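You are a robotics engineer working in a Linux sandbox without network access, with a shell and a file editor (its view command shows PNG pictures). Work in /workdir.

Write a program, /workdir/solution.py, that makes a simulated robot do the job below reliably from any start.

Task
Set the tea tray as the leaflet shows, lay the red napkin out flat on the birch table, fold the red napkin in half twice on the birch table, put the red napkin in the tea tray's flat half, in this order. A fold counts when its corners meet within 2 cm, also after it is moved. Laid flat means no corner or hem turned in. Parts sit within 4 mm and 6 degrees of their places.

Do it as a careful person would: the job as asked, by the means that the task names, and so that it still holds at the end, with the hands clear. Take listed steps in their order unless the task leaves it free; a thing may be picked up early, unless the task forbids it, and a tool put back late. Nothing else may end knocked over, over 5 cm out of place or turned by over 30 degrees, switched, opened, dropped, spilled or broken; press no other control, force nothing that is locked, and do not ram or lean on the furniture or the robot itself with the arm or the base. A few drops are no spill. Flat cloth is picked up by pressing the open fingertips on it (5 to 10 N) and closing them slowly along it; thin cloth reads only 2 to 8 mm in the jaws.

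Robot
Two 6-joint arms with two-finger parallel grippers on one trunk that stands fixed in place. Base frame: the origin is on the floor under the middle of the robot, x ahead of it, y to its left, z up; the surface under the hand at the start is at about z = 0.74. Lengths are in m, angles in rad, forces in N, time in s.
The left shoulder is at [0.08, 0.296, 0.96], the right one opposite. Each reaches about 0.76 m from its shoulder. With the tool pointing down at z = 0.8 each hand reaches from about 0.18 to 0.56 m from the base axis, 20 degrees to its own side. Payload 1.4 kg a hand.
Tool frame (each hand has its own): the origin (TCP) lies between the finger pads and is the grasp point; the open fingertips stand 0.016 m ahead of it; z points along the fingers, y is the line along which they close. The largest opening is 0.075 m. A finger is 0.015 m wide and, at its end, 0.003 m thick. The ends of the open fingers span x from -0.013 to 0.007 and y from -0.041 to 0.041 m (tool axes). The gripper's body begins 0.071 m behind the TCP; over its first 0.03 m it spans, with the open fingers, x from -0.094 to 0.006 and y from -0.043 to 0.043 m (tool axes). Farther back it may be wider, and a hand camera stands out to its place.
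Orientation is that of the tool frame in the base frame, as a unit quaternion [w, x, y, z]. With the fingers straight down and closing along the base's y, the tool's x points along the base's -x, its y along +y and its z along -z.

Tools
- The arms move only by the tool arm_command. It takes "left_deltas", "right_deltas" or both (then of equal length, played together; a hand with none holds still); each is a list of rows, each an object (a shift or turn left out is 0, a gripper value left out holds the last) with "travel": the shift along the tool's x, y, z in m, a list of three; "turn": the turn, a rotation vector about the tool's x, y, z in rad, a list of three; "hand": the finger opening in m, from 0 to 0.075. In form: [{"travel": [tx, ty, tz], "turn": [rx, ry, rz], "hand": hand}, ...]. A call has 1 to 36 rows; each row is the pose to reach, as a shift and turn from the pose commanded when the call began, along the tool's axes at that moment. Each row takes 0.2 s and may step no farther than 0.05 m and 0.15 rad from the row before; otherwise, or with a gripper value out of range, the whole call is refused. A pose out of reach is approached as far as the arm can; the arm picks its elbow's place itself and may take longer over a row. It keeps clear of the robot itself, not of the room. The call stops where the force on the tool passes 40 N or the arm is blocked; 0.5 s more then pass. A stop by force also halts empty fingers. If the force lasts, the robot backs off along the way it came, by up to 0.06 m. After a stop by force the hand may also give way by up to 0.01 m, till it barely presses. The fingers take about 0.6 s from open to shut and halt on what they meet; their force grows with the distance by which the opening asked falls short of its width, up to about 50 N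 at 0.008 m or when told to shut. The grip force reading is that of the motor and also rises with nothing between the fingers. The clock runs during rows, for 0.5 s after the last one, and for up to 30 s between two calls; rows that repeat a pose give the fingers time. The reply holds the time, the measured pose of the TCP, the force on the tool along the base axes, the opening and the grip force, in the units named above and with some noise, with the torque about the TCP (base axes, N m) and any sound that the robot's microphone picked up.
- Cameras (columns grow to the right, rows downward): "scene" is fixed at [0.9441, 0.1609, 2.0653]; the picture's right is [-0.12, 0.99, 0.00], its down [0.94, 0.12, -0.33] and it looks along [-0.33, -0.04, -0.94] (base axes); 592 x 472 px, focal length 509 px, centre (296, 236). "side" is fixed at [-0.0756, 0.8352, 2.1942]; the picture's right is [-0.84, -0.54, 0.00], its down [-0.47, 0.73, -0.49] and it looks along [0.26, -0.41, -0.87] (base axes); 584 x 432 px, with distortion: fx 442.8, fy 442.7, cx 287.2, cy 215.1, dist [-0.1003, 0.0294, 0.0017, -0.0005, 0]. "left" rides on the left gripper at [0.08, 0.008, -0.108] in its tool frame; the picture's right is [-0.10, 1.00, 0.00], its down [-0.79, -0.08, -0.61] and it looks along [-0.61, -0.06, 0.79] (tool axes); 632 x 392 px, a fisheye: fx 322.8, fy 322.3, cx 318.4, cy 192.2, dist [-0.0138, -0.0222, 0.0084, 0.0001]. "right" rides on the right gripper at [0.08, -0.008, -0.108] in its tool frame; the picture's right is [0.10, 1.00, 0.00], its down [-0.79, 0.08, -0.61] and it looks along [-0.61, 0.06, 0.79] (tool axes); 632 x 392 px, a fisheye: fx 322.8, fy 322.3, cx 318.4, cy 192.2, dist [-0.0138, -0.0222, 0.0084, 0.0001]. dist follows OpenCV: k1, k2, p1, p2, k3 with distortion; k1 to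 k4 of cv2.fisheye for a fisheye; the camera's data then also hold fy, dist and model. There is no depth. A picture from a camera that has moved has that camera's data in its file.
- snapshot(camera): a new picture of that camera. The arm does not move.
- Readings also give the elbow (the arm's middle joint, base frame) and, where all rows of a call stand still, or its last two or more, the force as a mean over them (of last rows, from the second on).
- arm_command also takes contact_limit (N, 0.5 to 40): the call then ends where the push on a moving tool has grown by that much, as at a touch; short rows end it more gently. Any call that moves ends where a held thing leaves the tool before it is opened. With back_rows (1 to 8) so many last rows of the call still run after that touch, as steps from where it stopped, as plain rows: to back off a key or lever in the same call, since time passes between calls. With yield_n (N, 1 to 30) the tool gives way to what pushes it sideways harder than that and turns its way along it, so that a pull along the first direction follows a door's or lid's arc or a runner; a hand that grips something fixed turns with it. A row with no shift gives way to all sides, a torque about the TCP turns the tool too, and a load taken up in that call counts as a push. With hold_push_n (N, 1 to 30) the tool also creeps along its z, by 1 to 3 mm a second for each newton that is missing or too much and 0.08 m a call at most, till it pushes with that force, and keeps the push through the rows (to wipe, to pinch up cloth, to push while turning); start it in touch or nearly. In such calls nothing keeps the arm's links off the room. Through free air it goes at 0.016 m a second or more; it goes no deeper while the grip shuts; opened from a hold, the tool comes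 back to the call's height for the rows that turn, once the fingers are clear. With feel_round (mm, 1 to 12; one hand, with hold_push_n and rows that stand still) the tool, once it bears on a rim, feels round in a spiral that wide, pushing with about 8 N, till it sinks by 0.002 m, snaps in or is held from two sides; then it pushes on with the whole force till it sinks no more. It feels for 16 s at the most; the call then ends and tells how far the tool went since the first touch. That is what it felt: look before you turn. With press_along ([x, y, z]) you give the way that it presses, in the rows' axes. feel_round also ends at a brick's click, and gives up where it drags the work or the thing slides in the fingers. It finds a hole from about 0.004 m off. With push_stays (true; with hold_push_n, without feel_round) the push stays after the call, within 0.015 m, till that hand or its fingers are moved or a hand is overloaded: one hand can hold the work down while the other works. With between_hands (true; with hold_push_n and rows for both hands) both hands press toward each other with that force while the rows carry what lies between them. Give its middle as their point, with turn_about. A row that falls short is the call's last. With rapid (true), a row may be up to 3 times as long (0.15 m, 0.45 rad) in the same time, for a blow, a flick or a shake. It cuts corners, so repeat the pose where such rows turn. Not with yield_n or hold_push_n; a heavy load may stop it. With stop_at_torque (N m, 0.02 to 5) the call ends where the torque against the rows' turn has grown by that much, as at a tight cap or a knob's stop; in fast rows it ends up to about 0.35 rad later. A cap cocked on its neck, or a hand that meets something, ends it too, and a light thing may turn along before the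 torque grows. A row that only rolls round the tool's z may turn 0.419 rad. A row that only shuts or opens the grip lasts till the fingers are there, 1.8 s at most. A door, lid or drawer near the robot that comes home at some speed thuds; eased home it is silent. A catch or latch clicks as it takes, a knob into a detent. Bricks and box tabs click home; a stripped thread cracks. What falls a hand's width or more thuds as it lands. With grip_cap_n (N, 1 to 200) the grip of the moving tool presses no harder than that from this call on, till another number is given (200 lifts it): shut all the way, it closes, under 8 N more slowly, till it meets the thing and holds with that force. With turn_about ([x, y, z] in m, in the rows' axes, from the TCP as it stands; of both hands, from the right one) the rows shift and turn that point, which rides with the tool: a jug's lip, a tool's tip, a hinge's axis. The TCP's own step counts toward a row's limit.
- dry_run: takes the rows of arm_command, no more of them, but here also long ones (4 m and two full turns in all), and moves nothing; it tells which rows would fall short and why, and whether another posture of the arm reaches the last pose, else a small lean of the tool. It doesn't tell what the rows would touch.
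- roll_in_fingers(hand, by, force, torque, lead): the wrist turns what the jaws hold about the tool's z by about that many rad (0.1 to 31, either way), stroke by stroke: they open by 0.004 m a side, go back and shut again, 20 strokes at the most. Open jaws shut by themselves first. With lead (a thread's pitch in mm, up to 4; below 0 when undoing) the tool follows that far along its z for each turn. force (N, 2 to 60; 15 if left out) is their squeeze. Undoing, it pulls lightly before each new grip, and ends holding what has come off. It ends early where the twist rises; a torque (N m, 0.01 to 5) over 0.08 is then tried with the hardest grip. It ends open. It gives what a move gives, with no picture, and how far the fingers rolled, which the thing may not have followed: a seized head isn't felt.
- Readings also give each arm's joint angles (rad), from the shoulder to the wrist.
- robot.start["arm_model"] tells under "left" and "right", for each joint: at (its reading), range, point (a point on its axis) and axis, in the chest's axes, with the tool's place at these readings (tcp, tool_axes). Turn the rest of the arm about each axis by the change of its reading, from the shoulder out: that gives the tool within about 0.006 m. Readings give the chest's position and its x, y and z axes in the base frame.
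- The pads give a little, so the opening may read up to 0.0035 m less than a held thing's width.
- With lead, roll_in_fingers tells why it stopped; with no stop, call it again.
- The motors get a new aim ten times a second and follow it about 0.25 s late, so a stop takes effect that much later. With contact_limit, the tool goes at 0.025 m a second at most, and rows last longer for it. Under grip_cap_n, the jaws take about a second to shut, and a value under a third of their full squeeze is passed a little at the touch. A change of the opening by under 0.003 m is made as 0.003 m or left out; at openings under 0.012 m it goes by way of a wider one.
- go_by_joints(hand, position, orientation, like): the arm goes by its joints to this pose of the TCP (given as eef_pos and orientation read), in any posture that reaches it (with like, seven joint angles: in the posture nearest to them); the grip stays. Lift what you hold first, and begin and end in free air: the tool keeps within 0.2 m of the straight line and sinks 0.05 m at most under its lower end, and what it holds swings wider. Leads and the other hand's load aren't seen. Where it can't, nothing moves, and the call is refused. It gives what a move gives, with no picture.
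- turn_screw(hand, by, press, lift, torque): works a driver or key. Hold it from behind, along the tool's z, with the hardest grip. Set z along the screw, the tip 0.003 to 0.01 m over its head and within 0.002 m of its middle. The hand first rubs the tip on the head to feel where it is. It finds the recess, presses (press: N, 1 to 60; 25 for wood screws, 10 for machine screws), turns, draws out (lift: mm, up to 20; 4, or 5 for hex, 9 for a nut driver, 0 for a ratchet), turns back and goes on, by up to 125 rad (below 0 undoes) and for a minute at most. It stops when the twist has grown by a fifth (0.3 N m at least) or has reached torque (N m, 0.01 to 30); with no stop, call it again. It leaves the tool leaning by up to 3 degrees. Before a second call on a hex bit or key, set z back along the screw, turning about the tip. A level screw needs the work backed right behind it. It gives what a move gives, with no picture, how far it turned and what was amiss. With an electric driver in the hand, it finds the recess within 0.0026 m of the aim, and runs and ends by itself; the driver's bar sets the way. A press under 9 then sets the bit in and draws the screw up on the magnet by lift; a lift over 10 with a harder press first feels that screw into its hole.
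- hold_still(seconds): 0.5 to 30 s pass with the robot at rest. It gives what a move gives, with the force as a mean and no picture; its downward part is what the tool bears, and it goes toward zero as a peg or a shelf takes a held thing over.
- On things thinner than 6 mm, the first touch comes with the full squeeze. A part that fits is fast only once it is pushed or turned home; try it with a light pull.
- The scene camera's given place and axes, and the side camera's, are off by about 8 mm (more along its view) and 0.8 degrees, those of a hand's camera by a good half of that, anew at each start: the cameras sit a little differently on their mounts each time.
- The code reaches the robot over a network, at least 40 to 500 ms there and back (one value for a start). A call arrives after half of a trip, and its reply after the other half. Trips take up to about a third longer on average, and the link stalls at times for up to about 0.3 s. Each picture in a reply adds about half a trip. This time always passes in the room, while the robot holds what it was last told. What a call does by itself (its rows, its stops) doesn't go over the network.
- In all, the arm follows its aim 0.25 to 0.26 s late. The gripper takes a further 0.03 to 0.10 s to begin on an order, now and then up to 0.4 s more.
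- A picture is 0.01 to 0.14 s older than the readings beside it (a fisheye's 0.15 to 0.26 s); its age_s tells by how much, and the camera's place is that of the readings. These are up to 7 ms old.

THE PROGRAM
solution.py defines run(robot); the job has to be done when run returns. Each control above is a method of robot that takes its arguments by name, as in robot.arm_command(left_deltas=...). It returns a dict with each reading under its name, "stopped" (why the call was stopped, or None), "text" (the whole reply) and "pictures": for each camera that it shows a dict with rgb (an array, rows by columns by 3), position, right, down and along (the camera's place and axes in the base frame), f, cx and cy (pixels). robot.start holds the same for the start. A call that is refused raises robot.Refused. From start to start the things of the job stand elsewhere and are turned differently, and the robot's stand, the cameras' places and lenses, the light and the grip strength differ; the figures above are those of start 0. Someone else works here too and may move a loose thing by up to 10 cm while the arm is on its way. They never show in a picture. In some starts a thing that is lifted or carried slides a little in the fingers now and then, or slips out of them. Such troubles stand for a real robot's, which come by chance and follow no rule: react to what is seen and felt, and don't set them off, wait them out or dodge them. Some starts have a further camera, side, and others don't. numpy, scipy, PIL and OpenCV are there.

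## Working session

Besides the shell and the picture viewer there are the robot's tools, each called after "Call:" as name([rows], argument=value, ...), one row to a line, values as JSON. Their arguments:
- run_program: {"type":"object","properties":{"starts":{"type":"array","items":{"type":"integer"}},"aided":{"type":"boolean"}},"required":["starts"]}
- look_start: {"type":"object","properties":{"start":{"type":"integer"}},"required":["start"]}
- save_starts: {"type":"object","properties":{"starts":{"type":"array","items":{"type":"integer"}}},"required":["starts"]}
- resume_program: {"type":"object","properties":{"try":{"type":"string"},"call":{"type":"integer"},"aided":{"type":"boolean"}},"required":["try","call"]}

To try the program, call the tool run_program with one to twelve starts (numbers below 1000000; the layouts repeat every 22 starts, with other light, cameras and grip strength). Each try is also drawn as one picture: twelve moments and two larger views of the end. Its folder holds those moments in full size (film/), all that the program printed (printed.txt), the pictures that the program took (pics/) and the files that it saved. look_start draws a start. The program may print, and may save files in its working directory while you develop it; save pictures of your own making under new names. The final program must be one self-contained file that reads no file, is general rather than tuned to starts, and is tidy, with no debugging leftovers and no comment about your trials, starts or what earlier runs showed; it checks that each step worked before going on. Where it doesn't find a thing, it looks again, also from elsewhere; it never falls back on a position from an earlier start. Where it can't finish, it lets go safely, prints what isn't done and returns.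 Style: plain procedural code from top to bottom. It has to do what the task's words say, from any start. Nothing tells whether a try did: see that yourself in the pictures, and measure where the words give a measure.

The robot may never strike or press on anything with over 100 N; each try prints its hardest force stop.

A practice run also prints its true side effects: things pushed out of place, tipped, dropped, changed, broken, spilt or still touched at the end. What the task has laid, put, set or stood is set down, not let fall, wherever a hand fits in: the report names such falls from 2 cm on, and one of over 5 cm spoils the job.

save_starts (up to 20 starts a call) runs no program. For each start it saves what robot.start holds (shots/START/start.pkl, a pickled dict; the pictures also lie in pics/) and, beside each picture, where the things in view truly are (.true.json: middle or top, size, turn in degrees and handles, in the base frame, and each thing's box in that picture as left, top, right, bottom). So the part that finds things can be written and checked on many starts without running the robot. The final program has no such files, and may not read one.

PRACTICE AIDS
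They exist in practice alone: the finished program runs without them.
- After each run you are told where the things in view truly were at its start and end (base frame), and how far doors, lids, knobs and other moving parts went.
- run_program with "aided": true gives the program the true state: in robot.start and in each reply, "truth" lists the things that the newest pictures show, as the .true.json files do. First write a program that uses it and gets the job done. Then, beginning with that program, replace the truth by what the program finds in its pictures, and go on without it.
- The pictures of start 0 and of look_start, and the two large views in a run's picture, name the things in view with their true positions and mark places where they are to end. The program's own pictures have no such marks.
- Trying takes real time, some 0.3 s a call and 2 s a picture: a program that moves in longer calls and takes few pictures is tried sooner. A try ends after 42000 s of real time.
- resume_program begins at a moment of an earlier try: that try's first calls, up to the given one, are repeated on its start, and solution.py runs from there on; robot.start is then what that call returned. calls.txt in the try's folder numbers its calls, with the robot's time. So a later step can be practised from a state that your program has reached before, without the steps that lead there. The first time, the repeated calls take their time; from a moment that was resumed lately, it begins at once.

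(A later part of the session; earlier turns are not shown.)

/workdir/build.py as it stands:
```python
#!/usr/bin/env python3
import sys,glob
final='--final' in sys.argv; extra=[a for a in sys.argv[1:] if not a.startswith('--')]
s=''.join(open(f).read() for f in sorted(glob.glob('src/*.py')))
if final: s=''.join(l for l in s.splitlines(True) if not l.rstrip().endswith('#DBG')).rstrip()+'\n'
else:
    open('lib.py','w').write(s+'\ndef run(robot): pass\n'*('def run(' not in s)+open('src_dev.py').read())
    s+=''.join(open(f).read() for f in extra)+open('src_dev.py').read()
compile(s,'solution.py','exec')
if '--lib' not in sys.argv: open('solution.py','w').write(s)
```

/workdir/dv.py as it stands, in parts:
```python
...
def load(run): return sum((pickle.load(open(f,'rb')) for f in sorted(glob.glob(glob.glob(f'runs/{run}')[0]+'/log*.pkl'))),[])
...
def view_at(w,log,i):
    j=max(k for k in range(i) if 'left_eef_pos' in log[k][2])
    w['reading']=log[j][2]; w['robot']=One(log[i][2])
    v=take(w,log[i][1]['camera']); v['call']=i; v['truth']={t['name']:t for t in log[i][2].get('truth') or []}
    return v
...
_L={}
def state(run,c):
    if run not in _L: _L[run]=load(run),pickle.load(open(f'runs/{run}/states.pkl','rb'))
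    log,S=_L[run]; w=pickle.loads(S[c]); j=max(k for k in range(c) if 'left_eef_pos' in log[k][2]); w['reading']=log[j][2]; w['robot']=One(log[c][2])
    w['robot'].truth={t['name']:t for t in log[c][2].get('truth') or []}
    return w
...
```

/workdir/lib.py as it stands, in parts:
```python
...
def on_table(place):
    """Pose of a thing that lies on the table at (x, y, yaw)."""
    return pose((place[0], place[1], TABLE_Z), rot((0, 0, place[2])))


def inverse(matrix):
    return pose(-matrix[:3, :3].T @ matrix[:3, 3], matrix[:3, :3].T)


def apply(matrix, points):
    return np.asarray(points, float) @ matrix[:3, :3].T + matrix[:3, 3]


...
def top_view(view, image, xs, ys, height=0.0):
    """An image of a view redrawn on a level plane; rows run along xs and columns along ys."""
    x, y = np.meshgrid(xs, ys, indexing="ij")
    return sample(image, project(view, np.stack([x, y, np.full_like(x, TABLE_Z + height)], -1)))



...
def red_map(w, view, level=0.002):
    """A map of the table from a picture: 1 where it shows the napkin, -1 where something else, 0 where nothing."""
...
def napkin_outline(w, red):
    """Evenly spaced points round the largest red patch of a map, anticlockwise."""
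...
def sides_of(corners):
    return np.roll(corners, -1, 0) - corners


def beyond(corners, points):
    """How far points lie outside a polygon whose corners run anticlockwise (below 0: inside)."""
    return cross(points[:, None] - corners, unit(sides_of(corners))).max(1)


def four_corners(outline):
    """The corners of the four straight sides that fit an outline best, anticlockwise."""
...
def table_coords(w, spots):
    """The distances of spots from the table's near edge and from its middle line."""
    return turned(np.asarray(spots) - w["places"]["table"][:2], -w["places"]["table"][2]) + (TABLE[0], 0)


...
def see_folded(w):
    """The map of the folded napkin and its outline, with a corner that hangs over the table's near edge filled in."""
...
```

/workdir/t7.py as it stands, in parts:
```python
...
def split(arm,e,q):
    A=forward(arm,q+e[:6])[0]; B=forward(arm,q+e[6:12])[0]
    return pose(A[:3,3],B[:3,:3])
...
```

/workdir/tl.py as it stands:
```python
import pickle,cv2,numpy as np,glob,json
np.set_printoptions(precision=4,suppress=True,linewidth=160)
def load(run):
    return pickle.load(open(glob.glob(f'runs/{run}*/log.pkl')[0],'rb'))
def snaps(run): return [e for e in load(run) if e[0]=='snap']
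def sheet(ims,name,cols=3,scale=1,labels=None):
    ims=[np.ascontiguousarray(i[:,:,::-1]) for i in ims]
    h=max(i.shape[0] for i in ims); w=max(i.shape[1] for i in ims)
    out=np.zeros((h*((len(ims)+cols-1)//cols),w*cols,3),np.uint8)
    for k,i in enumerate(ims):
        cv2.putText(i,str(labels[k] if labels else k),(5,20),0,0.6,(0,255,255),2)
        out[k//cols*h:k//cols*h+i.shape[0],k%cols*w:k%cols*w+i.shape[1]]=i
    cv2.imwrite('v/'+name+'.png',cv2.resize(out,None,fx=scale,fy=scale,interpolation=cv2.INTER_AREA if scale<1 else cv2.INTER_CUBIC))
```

```bash
cd /workdir && cat src/g_lay.py; cat src/e_cloth.py
```

```text
# ---------------------------------------------------------------- laying the napkin flat

MIDDLE = -0.295                            # the napkin is worked on this far from the table's middle line
LAYING = [(0.1, 0, 0.05), (0.4, 0.115, 0.16), (0.7, 0.23, 0.23), (1, 0.355, 0.255), (1, 0.275, 0.18), (1, 0.195, 0.1),
          (1, 0.12, 0.06), (1, 0.057, 0.048), (1, 0, 0)]


def table_spot(w, ahead, aside):
    """A spot given by its distance from the table's near edge and from its middle line."""
    return apply(on_table(w["places"]["table"]), (ahead - TABLE[0], aside, 0))[:2]


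def table_coords(w, spots):
    """The distances of spots from the table's near edge and from its middle line."""
    return turned(np.asarray(spots) - w["places"]["table"][:2], -w["places"]["table"][2]) + (TABLE[0], 0)


def rim_of(middle, angle, halves):
    """Points round a rectangle."""
    points = grid((1, 0.25), (1, 0.25))
    return middle + turned(points[np.abs(points).max(1) == 1] * halves, angle)


def free_room(w, spots):
    """How far some spots keep from the tray, the drying board and the leaflet; and from the table's edges."""
    tray, board, table = (turned(spots - w["places"][name][:2], -w["places"][name][2]) for name in ("tray", "board", "table"))
    things = [np.max(np.abs(tray) - TRAY, -1), np.max(np.abs(board) - BOARD, -1), np.max((0, -0.18) - table, -1)]
    return np.min(things), np.min(np.array(TABLE) - np.abs(table))


def crease_spots(middle, across, reach):
    """The hands' spots on a line: the left hand's to the left, as seen along the direction `across`."""
    return {hand: middle + side * reach * toward(across + np.pi / 2) for hand, side in zip(HANDS, (1, -1))}


def taking_mark(w, spots, closing):
    """How well the hands can pinch the cloth at their spots, closing in a direction."""
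    askew = {hand: (hand in spots) * (8 * wrapped(TURNS, np.pi) ** 2 + SLIDING) for hand in HANDS}
    which, _, marks = stances(w, spots, {hand: closing for hand in spots}, askew)
    return np.max(np.where(marks > 0, marks, -np.inf) - np.add.outer(*(askew[hand][which[hand]] for hand in HANDS)) / 2)


def tipped(trail, angle):
    """The rotation vector that tilts fingers which point down toward a direction."""
    return angle * np.cross(np.r_[toward(trail), 0], UP)


def plan_lay(w, spots, closings):
    """The best way to hang the napkin up by spots on two opposite hems, whichever hand takes which, and to draw it over
    the table toward the near edge: a mark and the routes."""
    plans, ahead = [], w["places"]["table"][2]
    for hands in (HANDS, HANDS[::-1]):
        taken = dict(zip(hands, spots))
        turn = wrapped(ahead - bearing(taken["left"] - taken["right"]) + np.pi / 2)
        choices = [(-0.3 * (hands != HANDS) - 3 * abs(aside) - 0.3 * abs(tip_over),
                    crease_spots(table_spot(w, -0.012, MIDDLE + aside), ahead, SIDE / 2 - 0.015),
                    {hand: ahead for hand in HANDS}, turn, toward(ahead), tipped(ahead, tip_over), LAYING)
                   for aside, tip_over in grid((0.02, 0.02), (30 * DEG, 15 * DEG))]
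        plans.append(plan_carry(w, taken, dict(zip(hands, closings)), choices, (4, 4, 1, 0.5), 0.032))
    return max(plans, key=lambda plan: plan[0])


def lay_by_hem(w, red, routes):
    """Hang the napkin up and draw it down onto the table; and if enough of it lies there to hold the rest, on over the
    near edge, so that the end beyond the fingers falls open. False if it couldn't be taken."""
    if not take_cloth(w, red, routes, 7):
        return False
    along = unit(routes["left"][-1][:3, 3] - routes["right"][-1][:3, 3])
    slack = {hand: route[:1] + [shifted(step, -0.02 * side * along) for step in route[1:-1]]
             for (hand, route), side in zip(sorted(routes.items()), (1, -1))}
    held = carry(w, slack, 0.15, 0.014)
    rows = map_axes(w)[0] > table_spot(w, 0.13, MIDDLE)[0]
    lying = np.sum(red_map(w, take(w, w["fixed"][0]))[rows] > 0) * CELL ** 2 / SIDE
    print("  lying", held, round(lying * 1000))  #DBG
    share = np.clip((lying - 0.045) / 0.04, 0.15, 1) if held else 0.15
    ends = {hand: shifted(route[-1], (aim(w, hand) - route[-2])[:3, 3] + (1 - share) * (route[-2] - route[-1])[:3, 3] * (1, 1, 0))
            for hand, route in routes.items()}
    move_hands(w, {hand: [between(aim(w, hand), shifted(end, 0.025 * UP), 0.8), end] for hand, end in ends.items()}, 0.08, rest=2)
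    shot(w, "laid", HANDS)  #DBG
    withdraw(w, HANDS, 0.03)
    return True


def full_square(outline):
    """The corners that the napkin would have if all of its outline that isn't turned in stayed where it is."""
    def corners_of(x):
        return x[:2] + np.array([(0, 0), (1, 0), (1, 1), (0, 1)]) @ toward(x[2:]) * SIDE

    def misfit(x):
        gaps = beyond(corners_of(x), outline) / 0.003
        return np.r_[np.where(gaps > 0, gaps / 2, np.tanh(gaps / 2)), (x[3] - x[2] - np.pi / 2) / DEG / 2]

    corners = four_corners(outline)
    starts = [np.r_[corner, angle, angle + np.pi / 2] for corner, side in zip(corners, bearing(sides_of(corners)))
              for angle in (side, side - 8 * DEG)]
    return corners_of(min((least_squares(misfit, start, max_nfev=30) for start in starts), key=lambda found: found.cost).x)


def is_flat(outline, curled=False):
    """Whether an outline is that of the whole napkin: four full, straight hems that end in sharp corners, or in
    `curled` ones, which stand up a little and so look blunt."""
    corners = four_corners(outline)
    sharp = corner_marks(outline)[0][(tips_of(outline)[:, None] + np.arange(-4, 5)) % len(outline)].max(1)
    return (max(cdist(corners, outline).min(1).max(), np.abs(beyond(corners, outline)).max()) < 0.0135 + 0.002 * curled
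            and (curled or sharp.min() > 0.16) and np.linalg.norm(sides_of(corners), axis=1).min() > SIDE - 0.011)


def far_side_is_flat(outline):
    """Whether the side of an outline that is farthest from the robot is a full, straight hem with square corners."""
    corners = four_corners(outline)
    corners = np.roll(corners, -np.argmax((corners + sides_of(corners) / 2)[:, 0]), 0)
    sides, points = sides_of(corners), outline[beyond(corners[:2], outline) < 0.08]
    return (np.linalg.norm(sides[0]) > SIDE - 0.016 and cdist(corners[:2], outline).min(1).max() < 0.018
            and np.abs(beyond(corners, points)).max() < 0.016 and np.abs(unit(sides[[1, 3]]) @ unit(sides[0])).max() < 0.2)


def near_side(w, outline):
    """The left and the right end of the side that is nearest to the robot."""
    points = full_square(outline) if area_of(outline) > 0.75 * SIDE ** 2 else outline
    ahead, aside = table_coords(w, points).T
    return np.array([points[np.argmax(side * aside - 1.2 * ahead)] for side in (1, -1)])


def spread(w, red, outline):
    """Draw a heap out by the near corner on its roomier side."""
    marks, inward = corner_marks(outline)
    ahead, aside = table_coords(w, outline).T
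    side = np.sign(MIDDLE - aside.mean())
    corner = max(likely_corners(outline), key=lambda index: marks[index] + 8 * (side * aside[index] - ahead[index]))
    path = [outline[corner] + 0.028 * toward(inward[corner]), table_spot(w, 0.075, MIDDLE - 0.025 + 0.17 * side)]
    slide(w, red, [{hand: path} for hand in HANDS])


def push_over_edge(w, red, outline, depth, back):
    """With a hand near each side, `depth` behind the near hem, stretch the napkin and slide that hem over the table's
    edge, where what is turned under falls open. With `back`, draw it up again."""
    ends, options = near_side(w, outline), []
    along = unit(ends[0] - ends[1])
    behind, aside = cross(outline - ends.mean(0), along), (outline - ends.mean(0)) @ along
    for depth in depth - np.array([0, 0.02, 0.04]):
        gaps = np.abs(behind - min(depth, 0.7 * behind.max()))
        sides = aside[gaps < gaps.min() + 0.004]
        sides = np.array([sides.max() - 0.04, sides.min() + 0.04])
        stretch = np.clip(0.12 - (sides[0] - sides[1]) / 2, 0.005, 0.03)
        options.append({hand: [ends.mean(0) + side * along + depth * turned(along, -np.pi / 2)]
                        + [table_spot(w, ahead, MIDDLE + side + sign * stretch) for ahead in [0.03] + back * [depth + 0.04]]
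                        for hand, side, sign in zip(HANDS, sides, (1, -1))})
    return slide(w, red, options)


def draw_up(w, red, outline, dip):
    """Take the napkin near its far side, let `dip` of its length down over the table's edge, and draw it up again."""
    ahead, aside = table_coords(w, outline).T
    far = ahead[np.abs(aside - aside.mean()) < 0.045]
    far, corners = far[far > far.mean()].min(), four_corners(outline)
    askew = wrapped(bearing(sides_of(corners)[np.argmax((corners + sides_of(corners) / 2)[:, 0])]), np.pi / 2)
    askew *= area_of(outline) > 0.7 * SIDE ** 2
    paths = [[table_spot(w, far - inset, aside.mean()), table_spot(w, max(0.04, min(far, SIDE - dip if dip else far) - inset), aside.mean()),
              table_spot(w, min(SIDE + 0.03, far + 0.115) - inset, MIDDLE + 0.02)] for inset in (0.055, 0.08, 0.105)]
    slide(w, red, [{"right": path} for path in paths], [np.pi / 2 + askew, np.pi / 2, np.pi / 2])


def lay_by_best_hem(w, red, outline, hems, inset):
    """Lay the napkin by one of `hems`, each a mark and two indices of its outline. False if none could be taken.

    The fingers take the hems on either side of it, clear of the corners, whose tips would stay bent.
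    """
    best = (-np.inf, None)
    for mark, first, second in hems[:4]:
        stretches = outline[(np.array([[first], [second]]) + np.outer((-1, 1), np.arange(12, 39))) % len(outline)]
        closings = bearing(stretches[:, -1] - stretches[:, 0])
        worth, routes = plan_lay(w, stretches.mean(1) + inset * toward(closings + (-np.pi / 2, np.pi / 2)), closings)
        print("  hem", round(mark, 2), np.round(table_coords(w, outline[[first, second]]), 2).tolist(), round(worth, 2), routes and describe(routes))  #DBG
        if routes:
            best = max(best, (max(worth, -1) + 4 * mark, routes), key=lambda plan: plan[0])
    return bool(best[1]) and lay_by_hem(w, red, best[1])


def shift_napkin(w, red, outline, middle, turn):
    """Slide the napkin till its middle is at a spot, and turn it, with a hand on each side."""
    corners = four_corners(outline)
    centre, way = corners.mean(0), middle - corners.mean(0)
    side = np.argmax(sides_of(corners)[:, 1])
    along = sides_of(corners)[side] / 2 - 0.04 * unit(sides_of(corners)[side])
    lead = np.clip(cross(unit(along), way) / 0.15, -0.3, 0.3) * sides_of(corners)[(side + 1) % 4]
    slide(w, red, [{hand: [centre + spot, middle + turned(spot, turn)]
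                    for hand, spot in zip(HANDS, (lead + share * along, lead - share * along))} for share in (1, 0.7)])


def shake_out(w, red, spot):
    """Lift the napkin by its top layer at a spot, so that its folds fall open, and draw it down again."""
    trails = w["places"]["table"][2] + np.array([-45, 45]) * DEG
    choices = [(0, table_spot(w, 0.09, MIDDLE - 0.15 * np.sin(trail)), trail) for trail in trails]
    steps = [(0.1, 0, 0.05), (0.5, 0.12, 0.2), (1, 0.24, 0.3), (1, 0.12, 0.15), (1, 0, 0)]
    _, routes = max((plan_carry(w, {hand: spot}, {hand: 0}, [(worth, {hand: end}, {hand: 0}, 0, toward(trail), 0 * UP, steps)
                                                             for worth, end, trail in choices], (0, 0, 0.3, 0.05), 0.015)
                     for hand in HANDS), key=lambda plan: plan[0])
    print("  shake", round(_, 2), routes and describe(routes))  #DBG
    if routes and take_cloth(w, red, routes, 6):
        carry(w, routes, 0.15)
        withdraw(w, list(routes), 0.03)


def stroke_corner(w, red, outline):
    """Press shut fingertips on the cloth behind its bluntest corner: one holds it while the other strokes the corner down."""
    corners = full_square(outline)
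    blunt = cdist(corners, outline).min(1).argmax()
    inward = bearing(corners[blunt - 2] - corners[blunt])
    spots = corners[blunt] + np.outer((0.05, 0.01), toward(inward))
    mark, routes = max((plan_slide(w, {hand: spots}, [inward] * 2) for hand in HANDS), key=lambda plan: plan[0])
    print("  stroke", round(mark, 2), describe(routes), np.round(cdist(corners, outline).min(1) * 1000), table_coords(w, corners[blunt]))  #DBG
    hand, = routes
    targets = mark > -0.3 and hover(w, {hand: routes[hand][0]}, red, STROKE, True)
    if targets:
        press(w, targets, 4)
        tip, tilt, widths = tip_of(aim(w, hand)), pose(turn=rot(tipped(inward, -3.5 * DEG))), np.linspace(0, 0.056, 11)
        shot(w, "stroke", [hand])  #DBG
        poses = near_poses(shifted(aim(w, hand), -tip), np.outer(-0.008 - 0.55 * widths, np.r_[toward(inward), 0]))
        play(w, {hand: pose(tip) @ tilt @ poses}, {hand: STROKE + widths})
        shot(w, "stroke", [hand])  #DBG
        withdraw(w, [hand])
        shot(w, "stroke", [hand])  #DBG


def lay_flat(w):
    """Lay the napkin out till it is flat. Returns its map and its outline."""
    done = []
    for _ in range(24):
        red, outline = see_napkin(w)
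        area = area_of(outline) / SIDE ** 2
        since = done[len(done) - done[::-1].index("lay"):] if "lay" in done else done
        overhangs, far_side_flat = table_coords(w, outline)[:, 0].min() < 0.004, area > 0.6 and far_side_is_flat(outline)
        shot(w, "flat", w["fixed"][:1]); checkpoint(w, "flat%d" % _); corners = four_corners(outline)  #DBG
        print("FLAT", done[-1:], round(area, 3), np.round(np.linalg.norm(sides_of(corners), axis=1) * 1000), np.round(cdist(corners, outline).min(1) * 1000), round(np.abs(beyond(corners, outline)).max() * 1000), "far flat", far_side_flat)  #DBG
        if not overhangs and is_flat(outline, done.count("dip") > 1 and since.count("stroke") > 1):
            return red, outline
        if not overhangs and is_flat(outline, True) and since.count("stroke") < 2:
            stroke_corner(w, red, outline)
            done.append("stroke")
        elif done[-1:] == ["push"] or done[-1:] == ["lay"] and far_side_flat:
            draw_up(w, red, outline, 0.12 + 0.035 * since.count("dip"))
            done.append("dip")
        elif overhangs and done[-1:] != ["spread"] and done[-3:] != ["draw"] * 3:
            draw_up(w, red, outline, 0)
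            done.append("draw")
        elif area < 0.42 and "spread" not in since[-2:]:
            spread(w, red, outline)
            done.append("spread")
        elif far_side_flat and since.count("push") < 2:
            push_over_edge(w, red, outline, 0.085, False)
            done.append("push")
        elif done[-1:] in (["comb"], ["draw"], ["dip"]):
            laid = lay_by_best_hem(w, red, outline, likely_hems(outline), 0.015 + 0.006 * ("miss" in since))
            done.append("lay" if laid else "miss")
        else:
            push_over_edge(w, red, outline, 0.12, True)
            done.append("comb")
    raise RuntimeError("the napkin could not be laid flat")


# ---------------------------------------------------------------- seeing the napkin

CELL = 0.002                               # of the map on which the napkin is drawn, and between points of its outline
SIDE = 0.31                                # of the napkin


def map_axes(w):
    table = w["places"]["table"]
    return table[0] + np.arange(-0.48, 0.3, CELL), table[1] + np.arange(-0.68, 0.4, CELL)


def red_map(w, view, level=0.002):
    """A map of the table from a picture: 1 where it shows the napkin, -1 where something else, 0 where nothing."""
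    tint = top_view(view, tints(w, view), *map_axes(w), level)
    shows = top_view(view, view["free"], *map_axes(w), level) > 0.99
    (xs, ys), (x, y, z) = map_axes(w), view["pose"][:3, 3]
    shows &= np.hypot(xs[:, None] - x, ys - y) < 2.5 * (z - TABLE_Z)
    shows &= (np.abs(xs - w["places"]["table"][0]) < TABLE[0] + 0.02)[:, None] & (ys > w["places"]["table"][1] - TABLE[1] - 0.02)
    return shows * np.where((tint[..., 0] > 0.14) & (tint.sum(-1) > 0.32), 1, -1).astype(np.float32)


def smoothed(ring_of_points, reach):
    weights = np.hanning(2 * reach + 3)[1:-1]
    return sum(np.roll(ring_of_points, by - reach, 0) * weight for by, weight in enumerate(weights / weights.sum()))


def evenly_spaced(points):
    along = np.r_[0, np.cumsum(np.linalg.norm(np.diff(points, axis=0), axis=1))]
    return np.transpose([np.interp(np.arange(0, along[-1], CELL), along, values) for values in points.T])


def napkin_outline(w, red):
    """Evenly spaced points round the largest red patch of a map, anticlockwise."""
    patches = cv2.morphologyEx(np.uint8(red > 0), cv2.MORPH_OPEN, np.ones((2, 2), np.uint8), anchor=(0, 0))
    patches = np.roll(patches, (1, 1), (0, 1))
    cells = max(cv2.findContours(patches, cv2.RETR_EXTERNAL, cv2.CHAIN_APPROX_NONE)[0], key=cv2.contourArea)[:, 0]
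    xs, ys = map_axes(w)
    return evenly_spaced(smoothed(np.c_[xs[cells[:, 1]], ys[cells[:, 0]]], 2))


def cross(a, b):
    return a[..., 0] * b[..., 1] - a[..., 1] * b[..., 0]


def bearing(v):
    return np.arctan2(v[..., 1], v[..., 0])


def toward(angle):
    return np.stack([np.cos(angle), np.sin(angle)], -1)


def wrapped(angle, period=2 * np.pi):
    return (angle + period / 2) % period - period / 2


def area_of(outline):
    return cross(outline, np.roll(outline, -1, 0)).sum() / 2


def corner_marks(outline):
    """How much each point of an outline looks like a corner of the napkin (0 to 1), and the way inward from it."""
    marks = 1
    for reach, angle, leeway in ((7, 100, 30), (14, 95, 28), (24, 92, 30)):
        ahead, behind = (unit(np.roll(outline, by, 0) - outline) for by in (-reach, reach))
        inside = (bearing(behind) - bearing(ahead)) % (2 * np.pi)
        marks = marks / (1 + ((inside / DEG - angle) / leeway) ** 2)
    return marks, bearing(ahead) + inside / 2


def likely_corners(outline):
    """The indices of an outline's most corner-like points."""
    marks = corner_marks(outline)[0]
    return np.flatnonzero((marks >= np.max([np.roll(marks, by) for by in range(-12, 13)], 0)) & (marks > 0.02))


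def likely_hems(outline):
    """Pairs of likely corners with a whole hem between them, anticlockwise, as (mark, first, second); the best first."""
    marks, hems = corner_marks(outline)[0], []
    for first in likely_corners(outline):
        for second in likely_corners(outline):
            hem = np.roll(outline, -first, 0)[:(second - first) % len(outline) + 1]
            length, span = len(hem) * CELL, np.linalg.norm(hem[-1] - hem[0])
            if 0.55 * SIDE < length < 1.15 * SIDE:
                notches = np.maximum(-wrapped(np.diff(bearing(np.diff(hem[::8], axis=0)))), 0).sum()
                doubt = ((length - 0.97 * SIDE) / 0.08) ** 2 + ((length - span) / 0.1) ** 2 + (notches / 0.7) ** 2
                doubt += 4 * (length < SIDE - 0.025 and area_of(outline) > 0.8 * SIDE ** 2)
                hems.append((np.sqrt(marks[first] * marks[second]) / (1 + doubt), first, second))
    return sorted(hems, reverse=True)


def turned(points, angle):
    return np.asarray(points) @ rot(angle * UP)[:2, :2].T


def sides_of(corners):
    return np.roll(corners, -1, 0) - corners


def beyond(corners, points):
    """How far points lie outside a polygon whose corners run anticlockwise (below 0: inside)."""
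    return cross(points[:, None] - corners, unit(sides_of(corners))).max(1)


def four_corners(outline):
    """The corners of the four straight sides that fit an outline best, anticlockwise."""
    corners = cv2.boxPoints(cv2.minAreaRect(np.float32(outline))).astype(float)
    corners = corners[::int(np.sign(area_of(corners)))]

    def misfit(x):
        return np.r_[beyond(x.reshape(4, 2), outline), 0.1 * (x - corners.ravel())]

    return least_squares(misfit, corners.ravel(), loss="cauchy", f_scale=0.002).x.reshape(4, 2)


def tips_of(outline):
    """The indices of a four-cornered outline's corners, anticlockwise."""
    corners = four_corners(outline)
    ways = unit(sides_of(corners))
    return (outline @ (np.roll(ways, 1, 0) - ways).T).argmax(0)


def side_middles(outline):
    """The middles of a four-cornered outline's sides, anticlockwise."""
    tips = tips_of(outline)
    return outline[(tips + (np.roll(tips, -1) - tips) % len(outline) // 2) % len(outline)]


def hems_of(outline):
    """A napkin's outline as edges to look for in pictures."""
    along = np.c_[unit(np.roll(outline, -2, 0) - np.roll(outline, 2, 0)), 0 * outline[:, 0]]
    return outline_of(np.c_[outline, 0 * outline[:, 0] + TABLE_Z + 0.002], along, np.cross(along, UP), (0, 0.7, 0.3))[::3]


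def shows_napkin(red):
    """Whether a map holds a red patch that is large enough to be the napkin."""
    areas = cv2.connectedComponentsWithStats(np.uint8(red > 0))[2][1:, cv2.CC_STAT_AREA]
    return areas.max(initial=0) * CELL ** 2 > 0.08 * SIDE ** 2


def see_napkin(w):
    """The map of the napkin and its outline, seen with the hands out of the way, or else by their cameras."""
    park(w)
    red = red_map(w, take(w, w["fixed"][0]))
    if not shows_napkin(red):
        for hand, targets in calibration_poses(w).items():
            for target in targets:
                travel(w, hand, target)
                red = np.sign(2 * red_map(w, look(w, hand)) + red)
            park(w, [hand])
    if not shows_napkin(red):
        raise RuntimeError("the napkin is nowhere to be seen on the table")
    return red, napkin_outline(w, red)
```

```bash
cd /workdir; cat gp.py; python3 gp.py 116,123 2>&1 | cut -c1-260; cat src_dev.py | head -120
```

```text
# gp.py RUNS : max corner gaps after fold 1, fold 2 and in the tray
import sys,glob,re
for d in sum([sorted(glob.glob(f'runs/{r}*')) for r in sys.argv[1].split(',')],[]):
    s=''
    for l in open(d+'/dbg.txt'):
        m=re.match(r'(FOLD1|FOLD2|TRAY|EVEN)',l)
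        if m:
            g=sorted(int(x) for x in re.findall(r'\d\d:(\d+)',l))
            if g: s+=f' {m[1][0]+m[1][-1]}:{g[1] if m[1]=="FOLD1" else g[-1]}'
        if l.startswith(('BAD','Stopped','Not done','RESULT stopped')): s+=' ['+l.strip()[:50]+']'
    print(d[5:8],d.split('start')[1],s)
116 330  F1:16 F2:13 TY:14
116 331  F1:9 F2:5 TY:7
116 333  F1:17 F2:10 TY:12
116 334  F1:14 F2:14 TY:13
116 335  F1:7 F2:8 TY:8
116 336  F1:26 F2:34 TY:22
116 337  F1:25 F2:11 TY:11 TY:11 TY:11 TY:11 [Stopped: the napkin could not be brought into the ]
116 339  F1:46 [BAD first fold] F1:21 F2:16 TY:12
116 340  F1:6 F2:6 TY:8
116 341  [Stopped: the tea infuser could not be set in its p]
116 343  F1:9 F2:4 TY:14
116 345  [Stopped: the tea cup could not be set in its place]
123 341  F1:13 F2:13 TY:12
123 345  F1:11 F2:17 TY:13
123 346  F1:15 [BAD first fold] [Stopped: the napkin could not be laid flat. Not do]
123 347  F1:5 F2:8 TY:7
123 348  F1:27 F2:11 TY:7
123 349  [Stopped: the tea infuser could not be set in its p]
123 350  F1:9 F2:12 TY:10
123 351  F1:11 F2:11 TY:7
123 354  F1:9 F2:14 TY:11
123 359  F1:16 [BAD first fold] [Stopped: the napkin could not be laid flat. Not do]
123 360  F1:36 [BAD first fold] [Stopped: the napkin could not be laid flat. Not do]
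123 364  [Stopped: the tea cup could not be set in its place]

# ---- dev wrapper
import pickle, sys, os, traceback, time
np.set_printoptions(precision=4,suppress=True,linewidth=170)
class Logged:
    def __init__(s,robot): s.r=robot; s.start=robot.start; s.Refused=robot.Refused; s.log=[('start',{},dict(robot.start))]; s.truth={}; s.states={}; s.note(robot.start); s.t=0
    def note(s,r):
        for t in r.get('truth') or []: s.truth[t['name']]=t
        s.t=r.get('t',getattr(s,'t',0))
    def __getattr__(s,name):
        def call(**kw):
            r=getattr(s.r,name)(**kw); s.log.append((name,kw,r)); s.note(r)
            x=[l[:230] for l in r['text'].split('\n') if not l.startswith(('left_','right_','chest','t:','left joints allow','right joints allow','taken','stops so far','head pan'))]
            if x: print('  !!',len(s.log)-1,r.get('t'),x[0][:32]+' (contact)' if 'changed by as much as was asked' in x[0] else x)
            return r
        return call
def checkpoint(w,tag):
    pickle.dump({k:v for k,v in w.items() if k!='robot'},open(f'w_{tag}.pkl','wb')); print('CHECKPOINT',tag,'call',len(w['robot'].log)-1,'t',w['robot'].t)
def remember(w):
    if hasattr(w['robot'],'states'): w['robot'].states[len(w['robot'].log)]=pickle.dumps({k:v for k,v in w.items() if k not in('robot','reading')})
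def restore(robot,path):
    w=pickle.load(open(path,'rb')); w['robot']=robot; return w
def truth(w,name):
    t=getattr(w['robot'],'truth',{}).get(name)
    return t and ((t['centre'],t['tilt']) if name in PARTS else t)
def tcorners(w):
    T=w['robot'].truth; tb=T['birch table']['top']
    return apply(on_table(w['places']['table'])@inverse(on_table(np.r_[tb[:2],0])),T['red napkin']['own_corners'])
def shot(w,tag,cams=('scene',)):
    remember(w)
    for c in cams: take(w,c)
    t=w['robot'].truth.get('red napkin')
    if not t: print('SHOT',len(w['robot'].log)-len(cams),tag,'t',round(w['robot'].t)); return
    c=np.array(t['own_corners']); I=lambda x: np.round(np.array(x)*1000).astype(int).tolist()
    print('SHOT',len(w['robot'].log)-len(cams),tag,'t',round(w['robot'].t),'open',t['lies_open'],'top',I(t['top_z']-.74),'sides',I(np.linalg.norm(c-np.roll(c,-1,0),axis=1)),'diag',I(np.linalg.norm(c[:2]-c[2:],axis=1)),'z',I(c[:,2]-.74),'w',I([opening(w,'left')*10,opening(w,'right')*10]))
def describe(routes):
    return {h[0]:[tuple(int(x) for x in np.round([(bearing(r[i][:2,1])-np.pi/2)/DEG,np.arccos(-r[i][2,2])/DEG])) for i in (0,-1)] for h,r in routes.items()}
def resumed(robot,path):
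    w=restore(robot,path); w['reading']=robot.hold_still(seconds=.5); settle(w); return w
def run_number(): return int(os.getcwd().split('/')[-1].split('_')[0])
def start_number(): return int(os.getcwd().split('start')[-1].split('_')[0])
def gaps(w):
    if 'red napkin' not in w['robot'].truth: return ''
    c=tcorners(w); return ' '.join(f'{i}{j}:{int(np.linalg.norm(c[i]-c[j])*1000)}' for i in range(4) for j in range(i))
def tell(w,tag,o):
    c=four_corners(o); shot(w,tag,w['fixed'][:1]); print(tag.upper(),gaps(w),np.round(np.linalg.norm(sides_of(c),axis=1)*1000),round(np.abs(beyond(c,o)).max()*1000),round(area_of(o)/SIDE**2,3)); checkpoint(w,tag+'_%d'%(len(w['robot'].log)-1))
_run=run
def run(robot):
    out=sys.stdout; sys.stdout=open('dbg.txt','w',buffering=1); robot=Logged(robot)
    try: _run(robot)
    except Exception: traceback.print_exc(file=sys.stdout); print('CRASH',traceback.format_exc()[-300:],file=out)
    finally:
        part=np.cumsum([len(e[2].get('pictures') or {}) for e in robot.log])//40
        for k in range(part[-1]+1): pickle.dump([e for e,p in zip(robot.log,part) if p==k],open(f'log{k:02d}.pkl','wb'))
        pickle.dump(robot.states,open('states.pkl','wb')); sys.stdout=out
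```

```bash
cd /workdir && cat dv.py | head -80; grep -n "FOLD1\|  fold\|SHOT.*fold1" runs/123_start359/dbg.txt runs/123_start346/dbg.txt; cat t94.py
```

```text
import pickle,cv2,numpy as np,glob,json
from lib import *
from tl import sheet
np.set_printoptions(precision=4,suppress=True,linewidth=170)
def load(run): return sum((pickle.load(open(f,'rb')) for f in sorted(glob.glob(glob.glob(f'runs/{run}')[0]+'/log*.pkl'))),[])
def world(run,tag):
    return pickle.load(open(f'runs/{run}/w_{tag}.pkl','rb'))
class One:
    def __init__(s,r): s.r=r; s.log=[]
    def snapshot(s,camera): return s.r
def view_at(w,log,i):
    j=max(k for k in range(i) if 'left_eef_pos' in log[k][2])
    w['reading']=log[j][2]; w['robot']=One(log[i][2])
    v=take(w,log[i][1]['camera']); v['call']=i; v['truth']={t['name']:t for t in log[i][2].get('truth') or []}
    return v
def views(w,log,names=None):
    return [view_at(w,log,i) for i,e in enumerate(log) if e[0]=='snapshot' and (names is None or e[1]['camera'] in names)]
def draw(view,outline,good=None,scale=2,camera=None,im=None,color=None):
    if im is None: im=cv2.resize(np.clip(view['rgb'],0,255).astype(np.uint8),None,fx=scale,fy=scale,interpolation=cv2.INTER_CUBIC)
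    px=project(view,outline[:,:3],camera)
    for k,p in enumerate(px):
        if abs(p).max()<3000:
            c=color or ((0,255,0) if good is None or good[k] else (255,0,255))
            cv2.circle(im,tuple(np.round(((p+.5)*scale-.5)*16).astype(int)),16,c,-1,cv2.LINE_AA,4)
    return im
def alltruth(log):
    T={}
    for e in log:
        for t in e[2].get('truth') or []: T.setdefault(t['name'],t)
    return T
import io,contextlib
def quiet(f,*a,**k):
    o=io.StringIO()
    with contextlib.redirect_stdout(o): r=f(*a,**k)
    return r,o.getvalue()
_L={}
def state(run,c):
    if run not in _L: _L[run]=load(run),pickle.load(open(f'runs/{run}/states.pkl','rb'))
    log,S=_L[run]; w=pickle.loads(S[c]); j=max(k for k in range(c) if 'left_eef_pos' in log[k][2]); w['reading']=log[j][2]; w['robot']=One(log[c][2])
    w['robot'].truth={t['name']:t for t in log[c][2].get('truth') or []}
    return w
def calls(run):
    if run not in _L: _L[run]=load(run),pickle.load(open(f'runs/{run}/states.pkl','rb'))
    return sorted(_L[run][1])
def overlay(w,v,name,frame=None,size=200,scale=2):
    f=w['parts'][name] if frame is None else frame
    o=part_outline(name,f,v['pose'][:3,3]); o=o[~hidden(o[:,:3],v['pose'][:3,3],drums_of({name:f}))]
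    vv=dict(v,rgb=255*(v['rgb']/255)**.7); im=draw(vv,o,scale=scale,color=(255,0,255))
    c=project(v,apply(f,UP*height(name)/2))
    return cv2.getRectSubPix(im,(int(size*scale),int(size*scale)),tuple(float(a) for a in c*scale))
runs/123_start359/dbg.txt:376:  fold 0 None
runs/123_start359/dbg.txt:382:  fold 0.9 {'l': [(-83, 30), (-147, 35)], 'r': [(-263, 10), (15, 36)]}
runs/123_start359/dbg.txt:397:SHOT 641 fold1 t 974 open 0.49 top 13 sides [310, 16, 310, 7] diag [315, 305] z [6, 2, -13, 3] w [747, 750]
runs/123_start359/dbg.txt:398:FOLD1 10:309 20:314 21:16 30:6 31:305 32:310 [153. 284. 150. 284.] 4 0.447
runs/123_start359/dbg.txt:668:    fold_twice(w)
runs/123_start346/dbg.txt:286:  fold 2.77 {'l': [(-269, 10), (30, 36)], 'r': [(-269, 20), (30, 40)]}
runs/123_start346/dbg.txt:302:SHOT 499 fold1 t 731 open 0.53 top 15 sides [311, 16, 318, 15] diag [327, 303] z [2, 2, 1, 1] w [750, 750]
runs/123_start346/dbg.txt:303:FOLD1 10:311 20:326 21:15 30:15 31:302 32:318 [155. 323. 152. 314.] 6 0.507
runs/123_start346/dbg.txt:619:    fold_twice(w)
# t94.py RUN,.. cols scale tags: close top views at every shot of a tag (fold2: only when quartered)
from dv import *
import sys,dv
ims=[];L=[]
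for d in sum([sorted(glob.glob(f'runs/{r}*')) for r in sys.argv[1].split(',')],[]):
    run=d[5:]; log=load(run); S=[(int(l.split()[1]),l.split()[2],float(l.split()[6])) for l in open(d+'/dbg.txt') if l.startswith('SHOT') and 'sides' in l]
    for c,tag,op in S:
        if tag not in sys.argv[4].split(',') or (tag=='fold2' and op>.42): continue
        w=state(run,c); v=view_at(w,log,c); T=v['truth']; tb=w['places']['table']
        if v['name'] in HANDS: continue
        p=apply(on_table(tb)@inverse(on_table(np.r_[T['birch table']['top'][:2],0])),T['red napkin']['own_corners'])
        m=napkin_outline(w,red_map(w,v)).mean(0); res=.001; xs=m[0]+np.arange(.125,-.125,-res); ys=m[1]+np.arange(.125,-.125,-res)
        im=np.clip(top_view(v,v['rgb'],xs,ys,.004),0,255); im=np.uint8(255*(im/255)**.8).copy()
        for i,q in enumerate(p): cv2.circle(im,(int((ys[0]-q[1])/res),int((xs[0]-q[0])/res)),2,[(0,0,255),(255,255,0),(0,255,255),(0,255,0)][i],-1)
        ims.append(im); L.append(f'{run[9:]} {tag} {cdist(p,p).max()*1000:.0f}')
    dv._L.clear()
sheet(ims,'a',int(sys.argv[2]),float(sys.argv[3]),L)
```

```bash
cd /workdir && cat > t131.py <<'EOF'
# t131.py RUNS tag: top views with see_folded's outline; caches outlines in outl_<tag>.pkl
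from dv import *
import sys,dv,os
ims=[];L=[];tag0=sys.argv[2]; C=pickle.load(open(f'outl_{tag0}.pkl','rb')) if os.path.exists(f'outl_{tag0}.pkl') else {}
for d in sum([sorted(glob.glob(f'runs/{r}*')) for r in sys.argv[1].split(',')],[]):
    run=d[5:]; S=[(int(l.split()[1]),l.split()[2]) for l in open(d+'/dbg.txt') if l.startswith('SHOT') and 'sides' in l]
    for c,tag in S:
        if tag!=tag0: continue
        if (run,c) not in C:
            log=load(run); w=state(run,c); v=view_at(w,log,c); T=v['truth']; tb=w['places']['table']
            p=apply(on_table(tb)@inverse(on_table(np.r_[T['birch table']['top'][:2],0])),T['red napkin']['own_corners'])
            red=red_map(w,v); o=napkin_outline(w,red); m=o.mean(0); res=.0015; xs=m[0]+np.arange(.21,-.21,-res); ys=m[1]+np.arange(.21,-.21,-res)
            im=np.clip(top_view(v,v['rgb'],xs,ys,.004),0,255); im=np.uint8(255*(im/255)**.8).copy()
            C[run,c]=({k:x for k,x in w.items() if k in('places','trail')},red,o,p,im,xs,ys); dv._L.clear()
        w,red,o,p,im,xs,ys=C[run,c]; im=im.copy(); res=.0015
        import lib; lib.see_napkin=lambda w:(red,o)
        o2=lib.see_folded(w,*([1 if tag0=='fold1' else 2] if lib.see_folded.__code__.co_argcount>1 else []))[1]; cs=four_corners(o2)
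        for q in o2[::3]: cv2.circle(im,(int((ys[0]-q[1])/res),int((xs[0]-q[0])/res)),0,(255,255,255),-1)
        for i,q in enumerate(p): cv2.circle(im,(int((ys[0]-q[1])/res),int((xs[0]-q[0])/res)),2,[(0,0,255),(255,255,0),(0,255,255),(0,255,0)][i],-1)
        g=np.sort(cdist(p,p)[np.triu_indices(4,1)])*1000; g=g[1] if tag0=='fold1' else g[-1]
        ims.append(im); L.append(f'{run[9:]} {g:.0f}'); print(run,c,round(g),np.round(np.sort(np.linalg.norm(sides_of(cs),axis=1))*1000),round(np.abs(beyond(cs,o2)).max()*1000),'u',np.round(np.sort(table_coords(w,cs)[:,0])[:2]*1000))
pickle.dump(C,open(f'outl_{tag0}.pkl','wb'))
sheet(ims,'a',6,.9,L)
EOF
./build.py --lib >/dev/null; python3 t131.py 116,123 fold1
```

```text
Traceback (most recent call last):
  File "/workdir/t131.py", line 10, in <module>
    log=load(run); w=state(run,c); v=view_at(w,log,c); T=v['truth']; tb=w['places']['table']
                     ~~~~~^^^^^^^
  File "/workdir/dv.py", line 39, in state
    log,S=_L[run]; w=pickle.loads(S[c]); j=max(k for k in range(c) if 'left_eef_pos' in log[k][2]); w['reading']=log[j][2]; w['robot']=One(log[c][2])
                                           ~~~^^^^^^^^^^^^^^^^^^^^^^^^^^^^^^^^^^^^^^^^^^^^^^^^^^^^
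  File "/workdir/dv.py", line 39, in <genexpr>
    log,S=_L[run]; w=pickle.loads(S[c]); j=max(k for k in range(c) if 'left_eef_pos' in log[k][2]); w['reading']=log[j][2]; w['robot']=One(log[c][2])
                                                                                        ~~~^^^
IndexError: list index out of range
```

View /workdir/v/a.png

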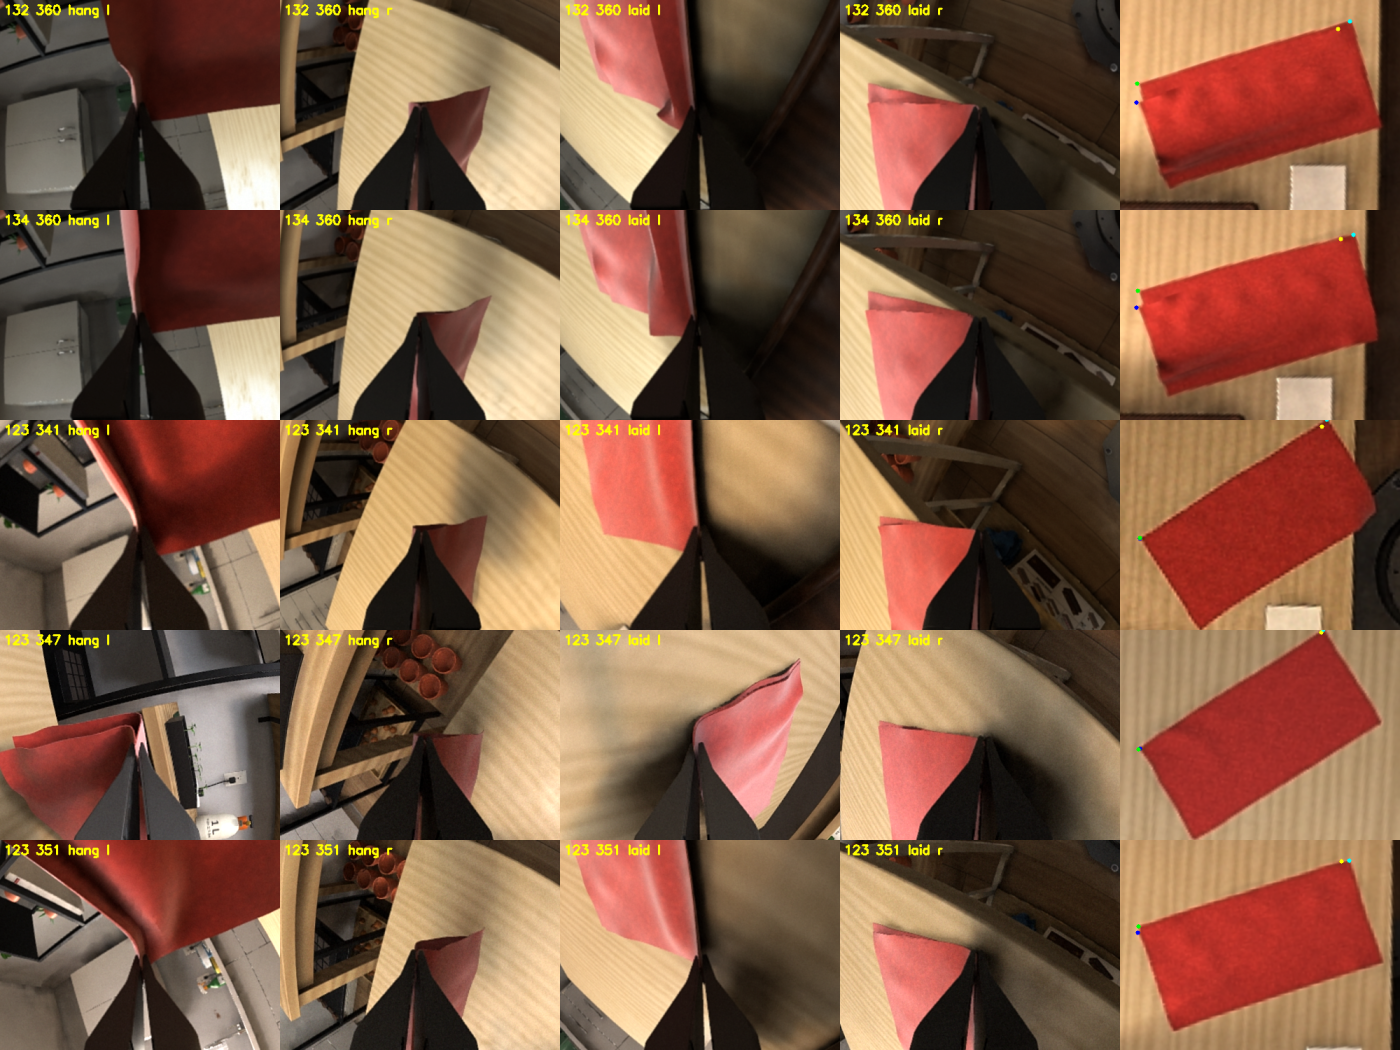

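```bash
cd /workdir && python3 t131.py 123 fold1; grep -h "^FOLD1" runs/11[2-6]*/dbg.txt | python3 -c "
import sys,re
R=[]
for l in sys.stdin:
    g=sorted(int(x) for x in re.findall(r'\d\d:(\d+)',l)); s=sorted(int(x) for x in re.findall(r'(\d+)\.[ \]]',l)); R.append((g[1],s,l.split(']')[1].split()))
print(' | '.join(f'{g}: {s} {r[0]}' for g,s,r in sorted(R)))"
```

```text
123_start341 558 13 [152. 153. 314. 314.] 3 u [-43.  41.]
123_start345 456 12 [151. 155. 314. 315.] 5 u [ 69. 148.]
123_start346 499 16 [152. 155. 313. 323.] 7 u [14. 91.]
123_start347 720 5 [154. 154. 309. 316.] 3 u [ 51. 133.]
123_start348 504 27 [150. 154. 302. 313.] 5 u [ 68. 153.]
123_start350 535 9 [154. 155. 314. 316.] 4 u [13. 61.]
123_start351 496 11 [152. 154. 314. 314.] 3 u [15. 63.]
123_start354 529 9 [150. 151. 313. 314.] 5 u [-17.  36.]
123_start359 641 16 [150. 154. 282. 282.] 4 u [-33.   8.]
123_start360 543 37 [153. 156. 309. 336.] 19 u [18. 61.]
4: [154, 156, 311, 317] 2 | 4: [155, 155, 316, 317] 3 | 5: [151, 152, 315, 315] 12 | 5: [152, 155, 311, 315] 2 | 5: [152, 155, 312, 317] 6 | 5: [154, 154, 313, 314] 4 | 5: [156, 156, 311, 317] 3 | 6: [154, 154, 310, 312] 4 | 6: [154, 154, 314, 314] 3 | 6: [154, 154, 314, 316] 3 | 7: [151, 157, 313, 317] 4 | 7: [152, 153, 313, 314] 5 | 7: [154, 154, 309, 333] 4 | 7: [154, 155, 315, 315] 2 | 7: [154, 157, 311, 317] 4 | 7: [154, 157, 313, 314] 6 | 8: [144, 157, 312, 315] 8 | 8: [150, 154, 310, 315] 7 | 8: [152, 155, 313, 315] 4 | 8: [152, 155, 314, 317] 6 | 8: [152, 156, 315, 317] 4 | 8: [153, 153, 315, 315] 3 | 8: [153, 154, 315, 315] 3 | 8: [153, 155, 315, 316] 5 | 8: [154, 155, 314, 315] 5 | 9: [150, 156, 314, 319] 31 | 9: [152, 156, 315, 316] 6 | 9: [153, 153, 314, 314] 3 | 9: [154, 157, 316, 317] 5 | 10: [145, 157, 313, 314] 8 | 10: [149, 156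, 311, 313] 6 | 10: [150, 154, 312, 315] 13 | 10: [152, 157, 316, 317] 4 | 10: [154, 154, 310, 319] 3 | 11: [144, 156, 311, 315] 11 | 11: [149, 156, 310, 315] 8 | 11: [150, 157, 316, 318] 5 | 11: [151, 155, 313, 314] 6 | 11: [151, 156, 315, 316] 5 | 11: [153, 154, 314, 316] 3 | 11: [153, 156, 315, 316] 4 | 12: [153, 154, 313, 314] 4 | 12: [155, 156, 311, 317] 3 | 13: [146, 157, 312, 314] 8 | 13: [151, 155, 313, 320] 4 | 14: [155, 155, 316, 317] 3 | 15: [151, 155, 312, 315] 5 | 16: [153, 154, 312, 313] 3 | 17: [152, 155, 312, 317] 5 | 20: [141, 152, 311, 316] 11 | 20: [148, 153, 314, 328] 8 | 21: [152, 153, 314, 315] 10 | 25: [146, 158, 310, 312] 12 | 25: [151, 156, 312, 324] 15 | 26: [152, 154, 315, 315] 3 | 26: [154, 155, 305, 317] 9 | 29: [135, 149, 303, 314] 19 | 46: [150, 161, 316, 335] 24
```

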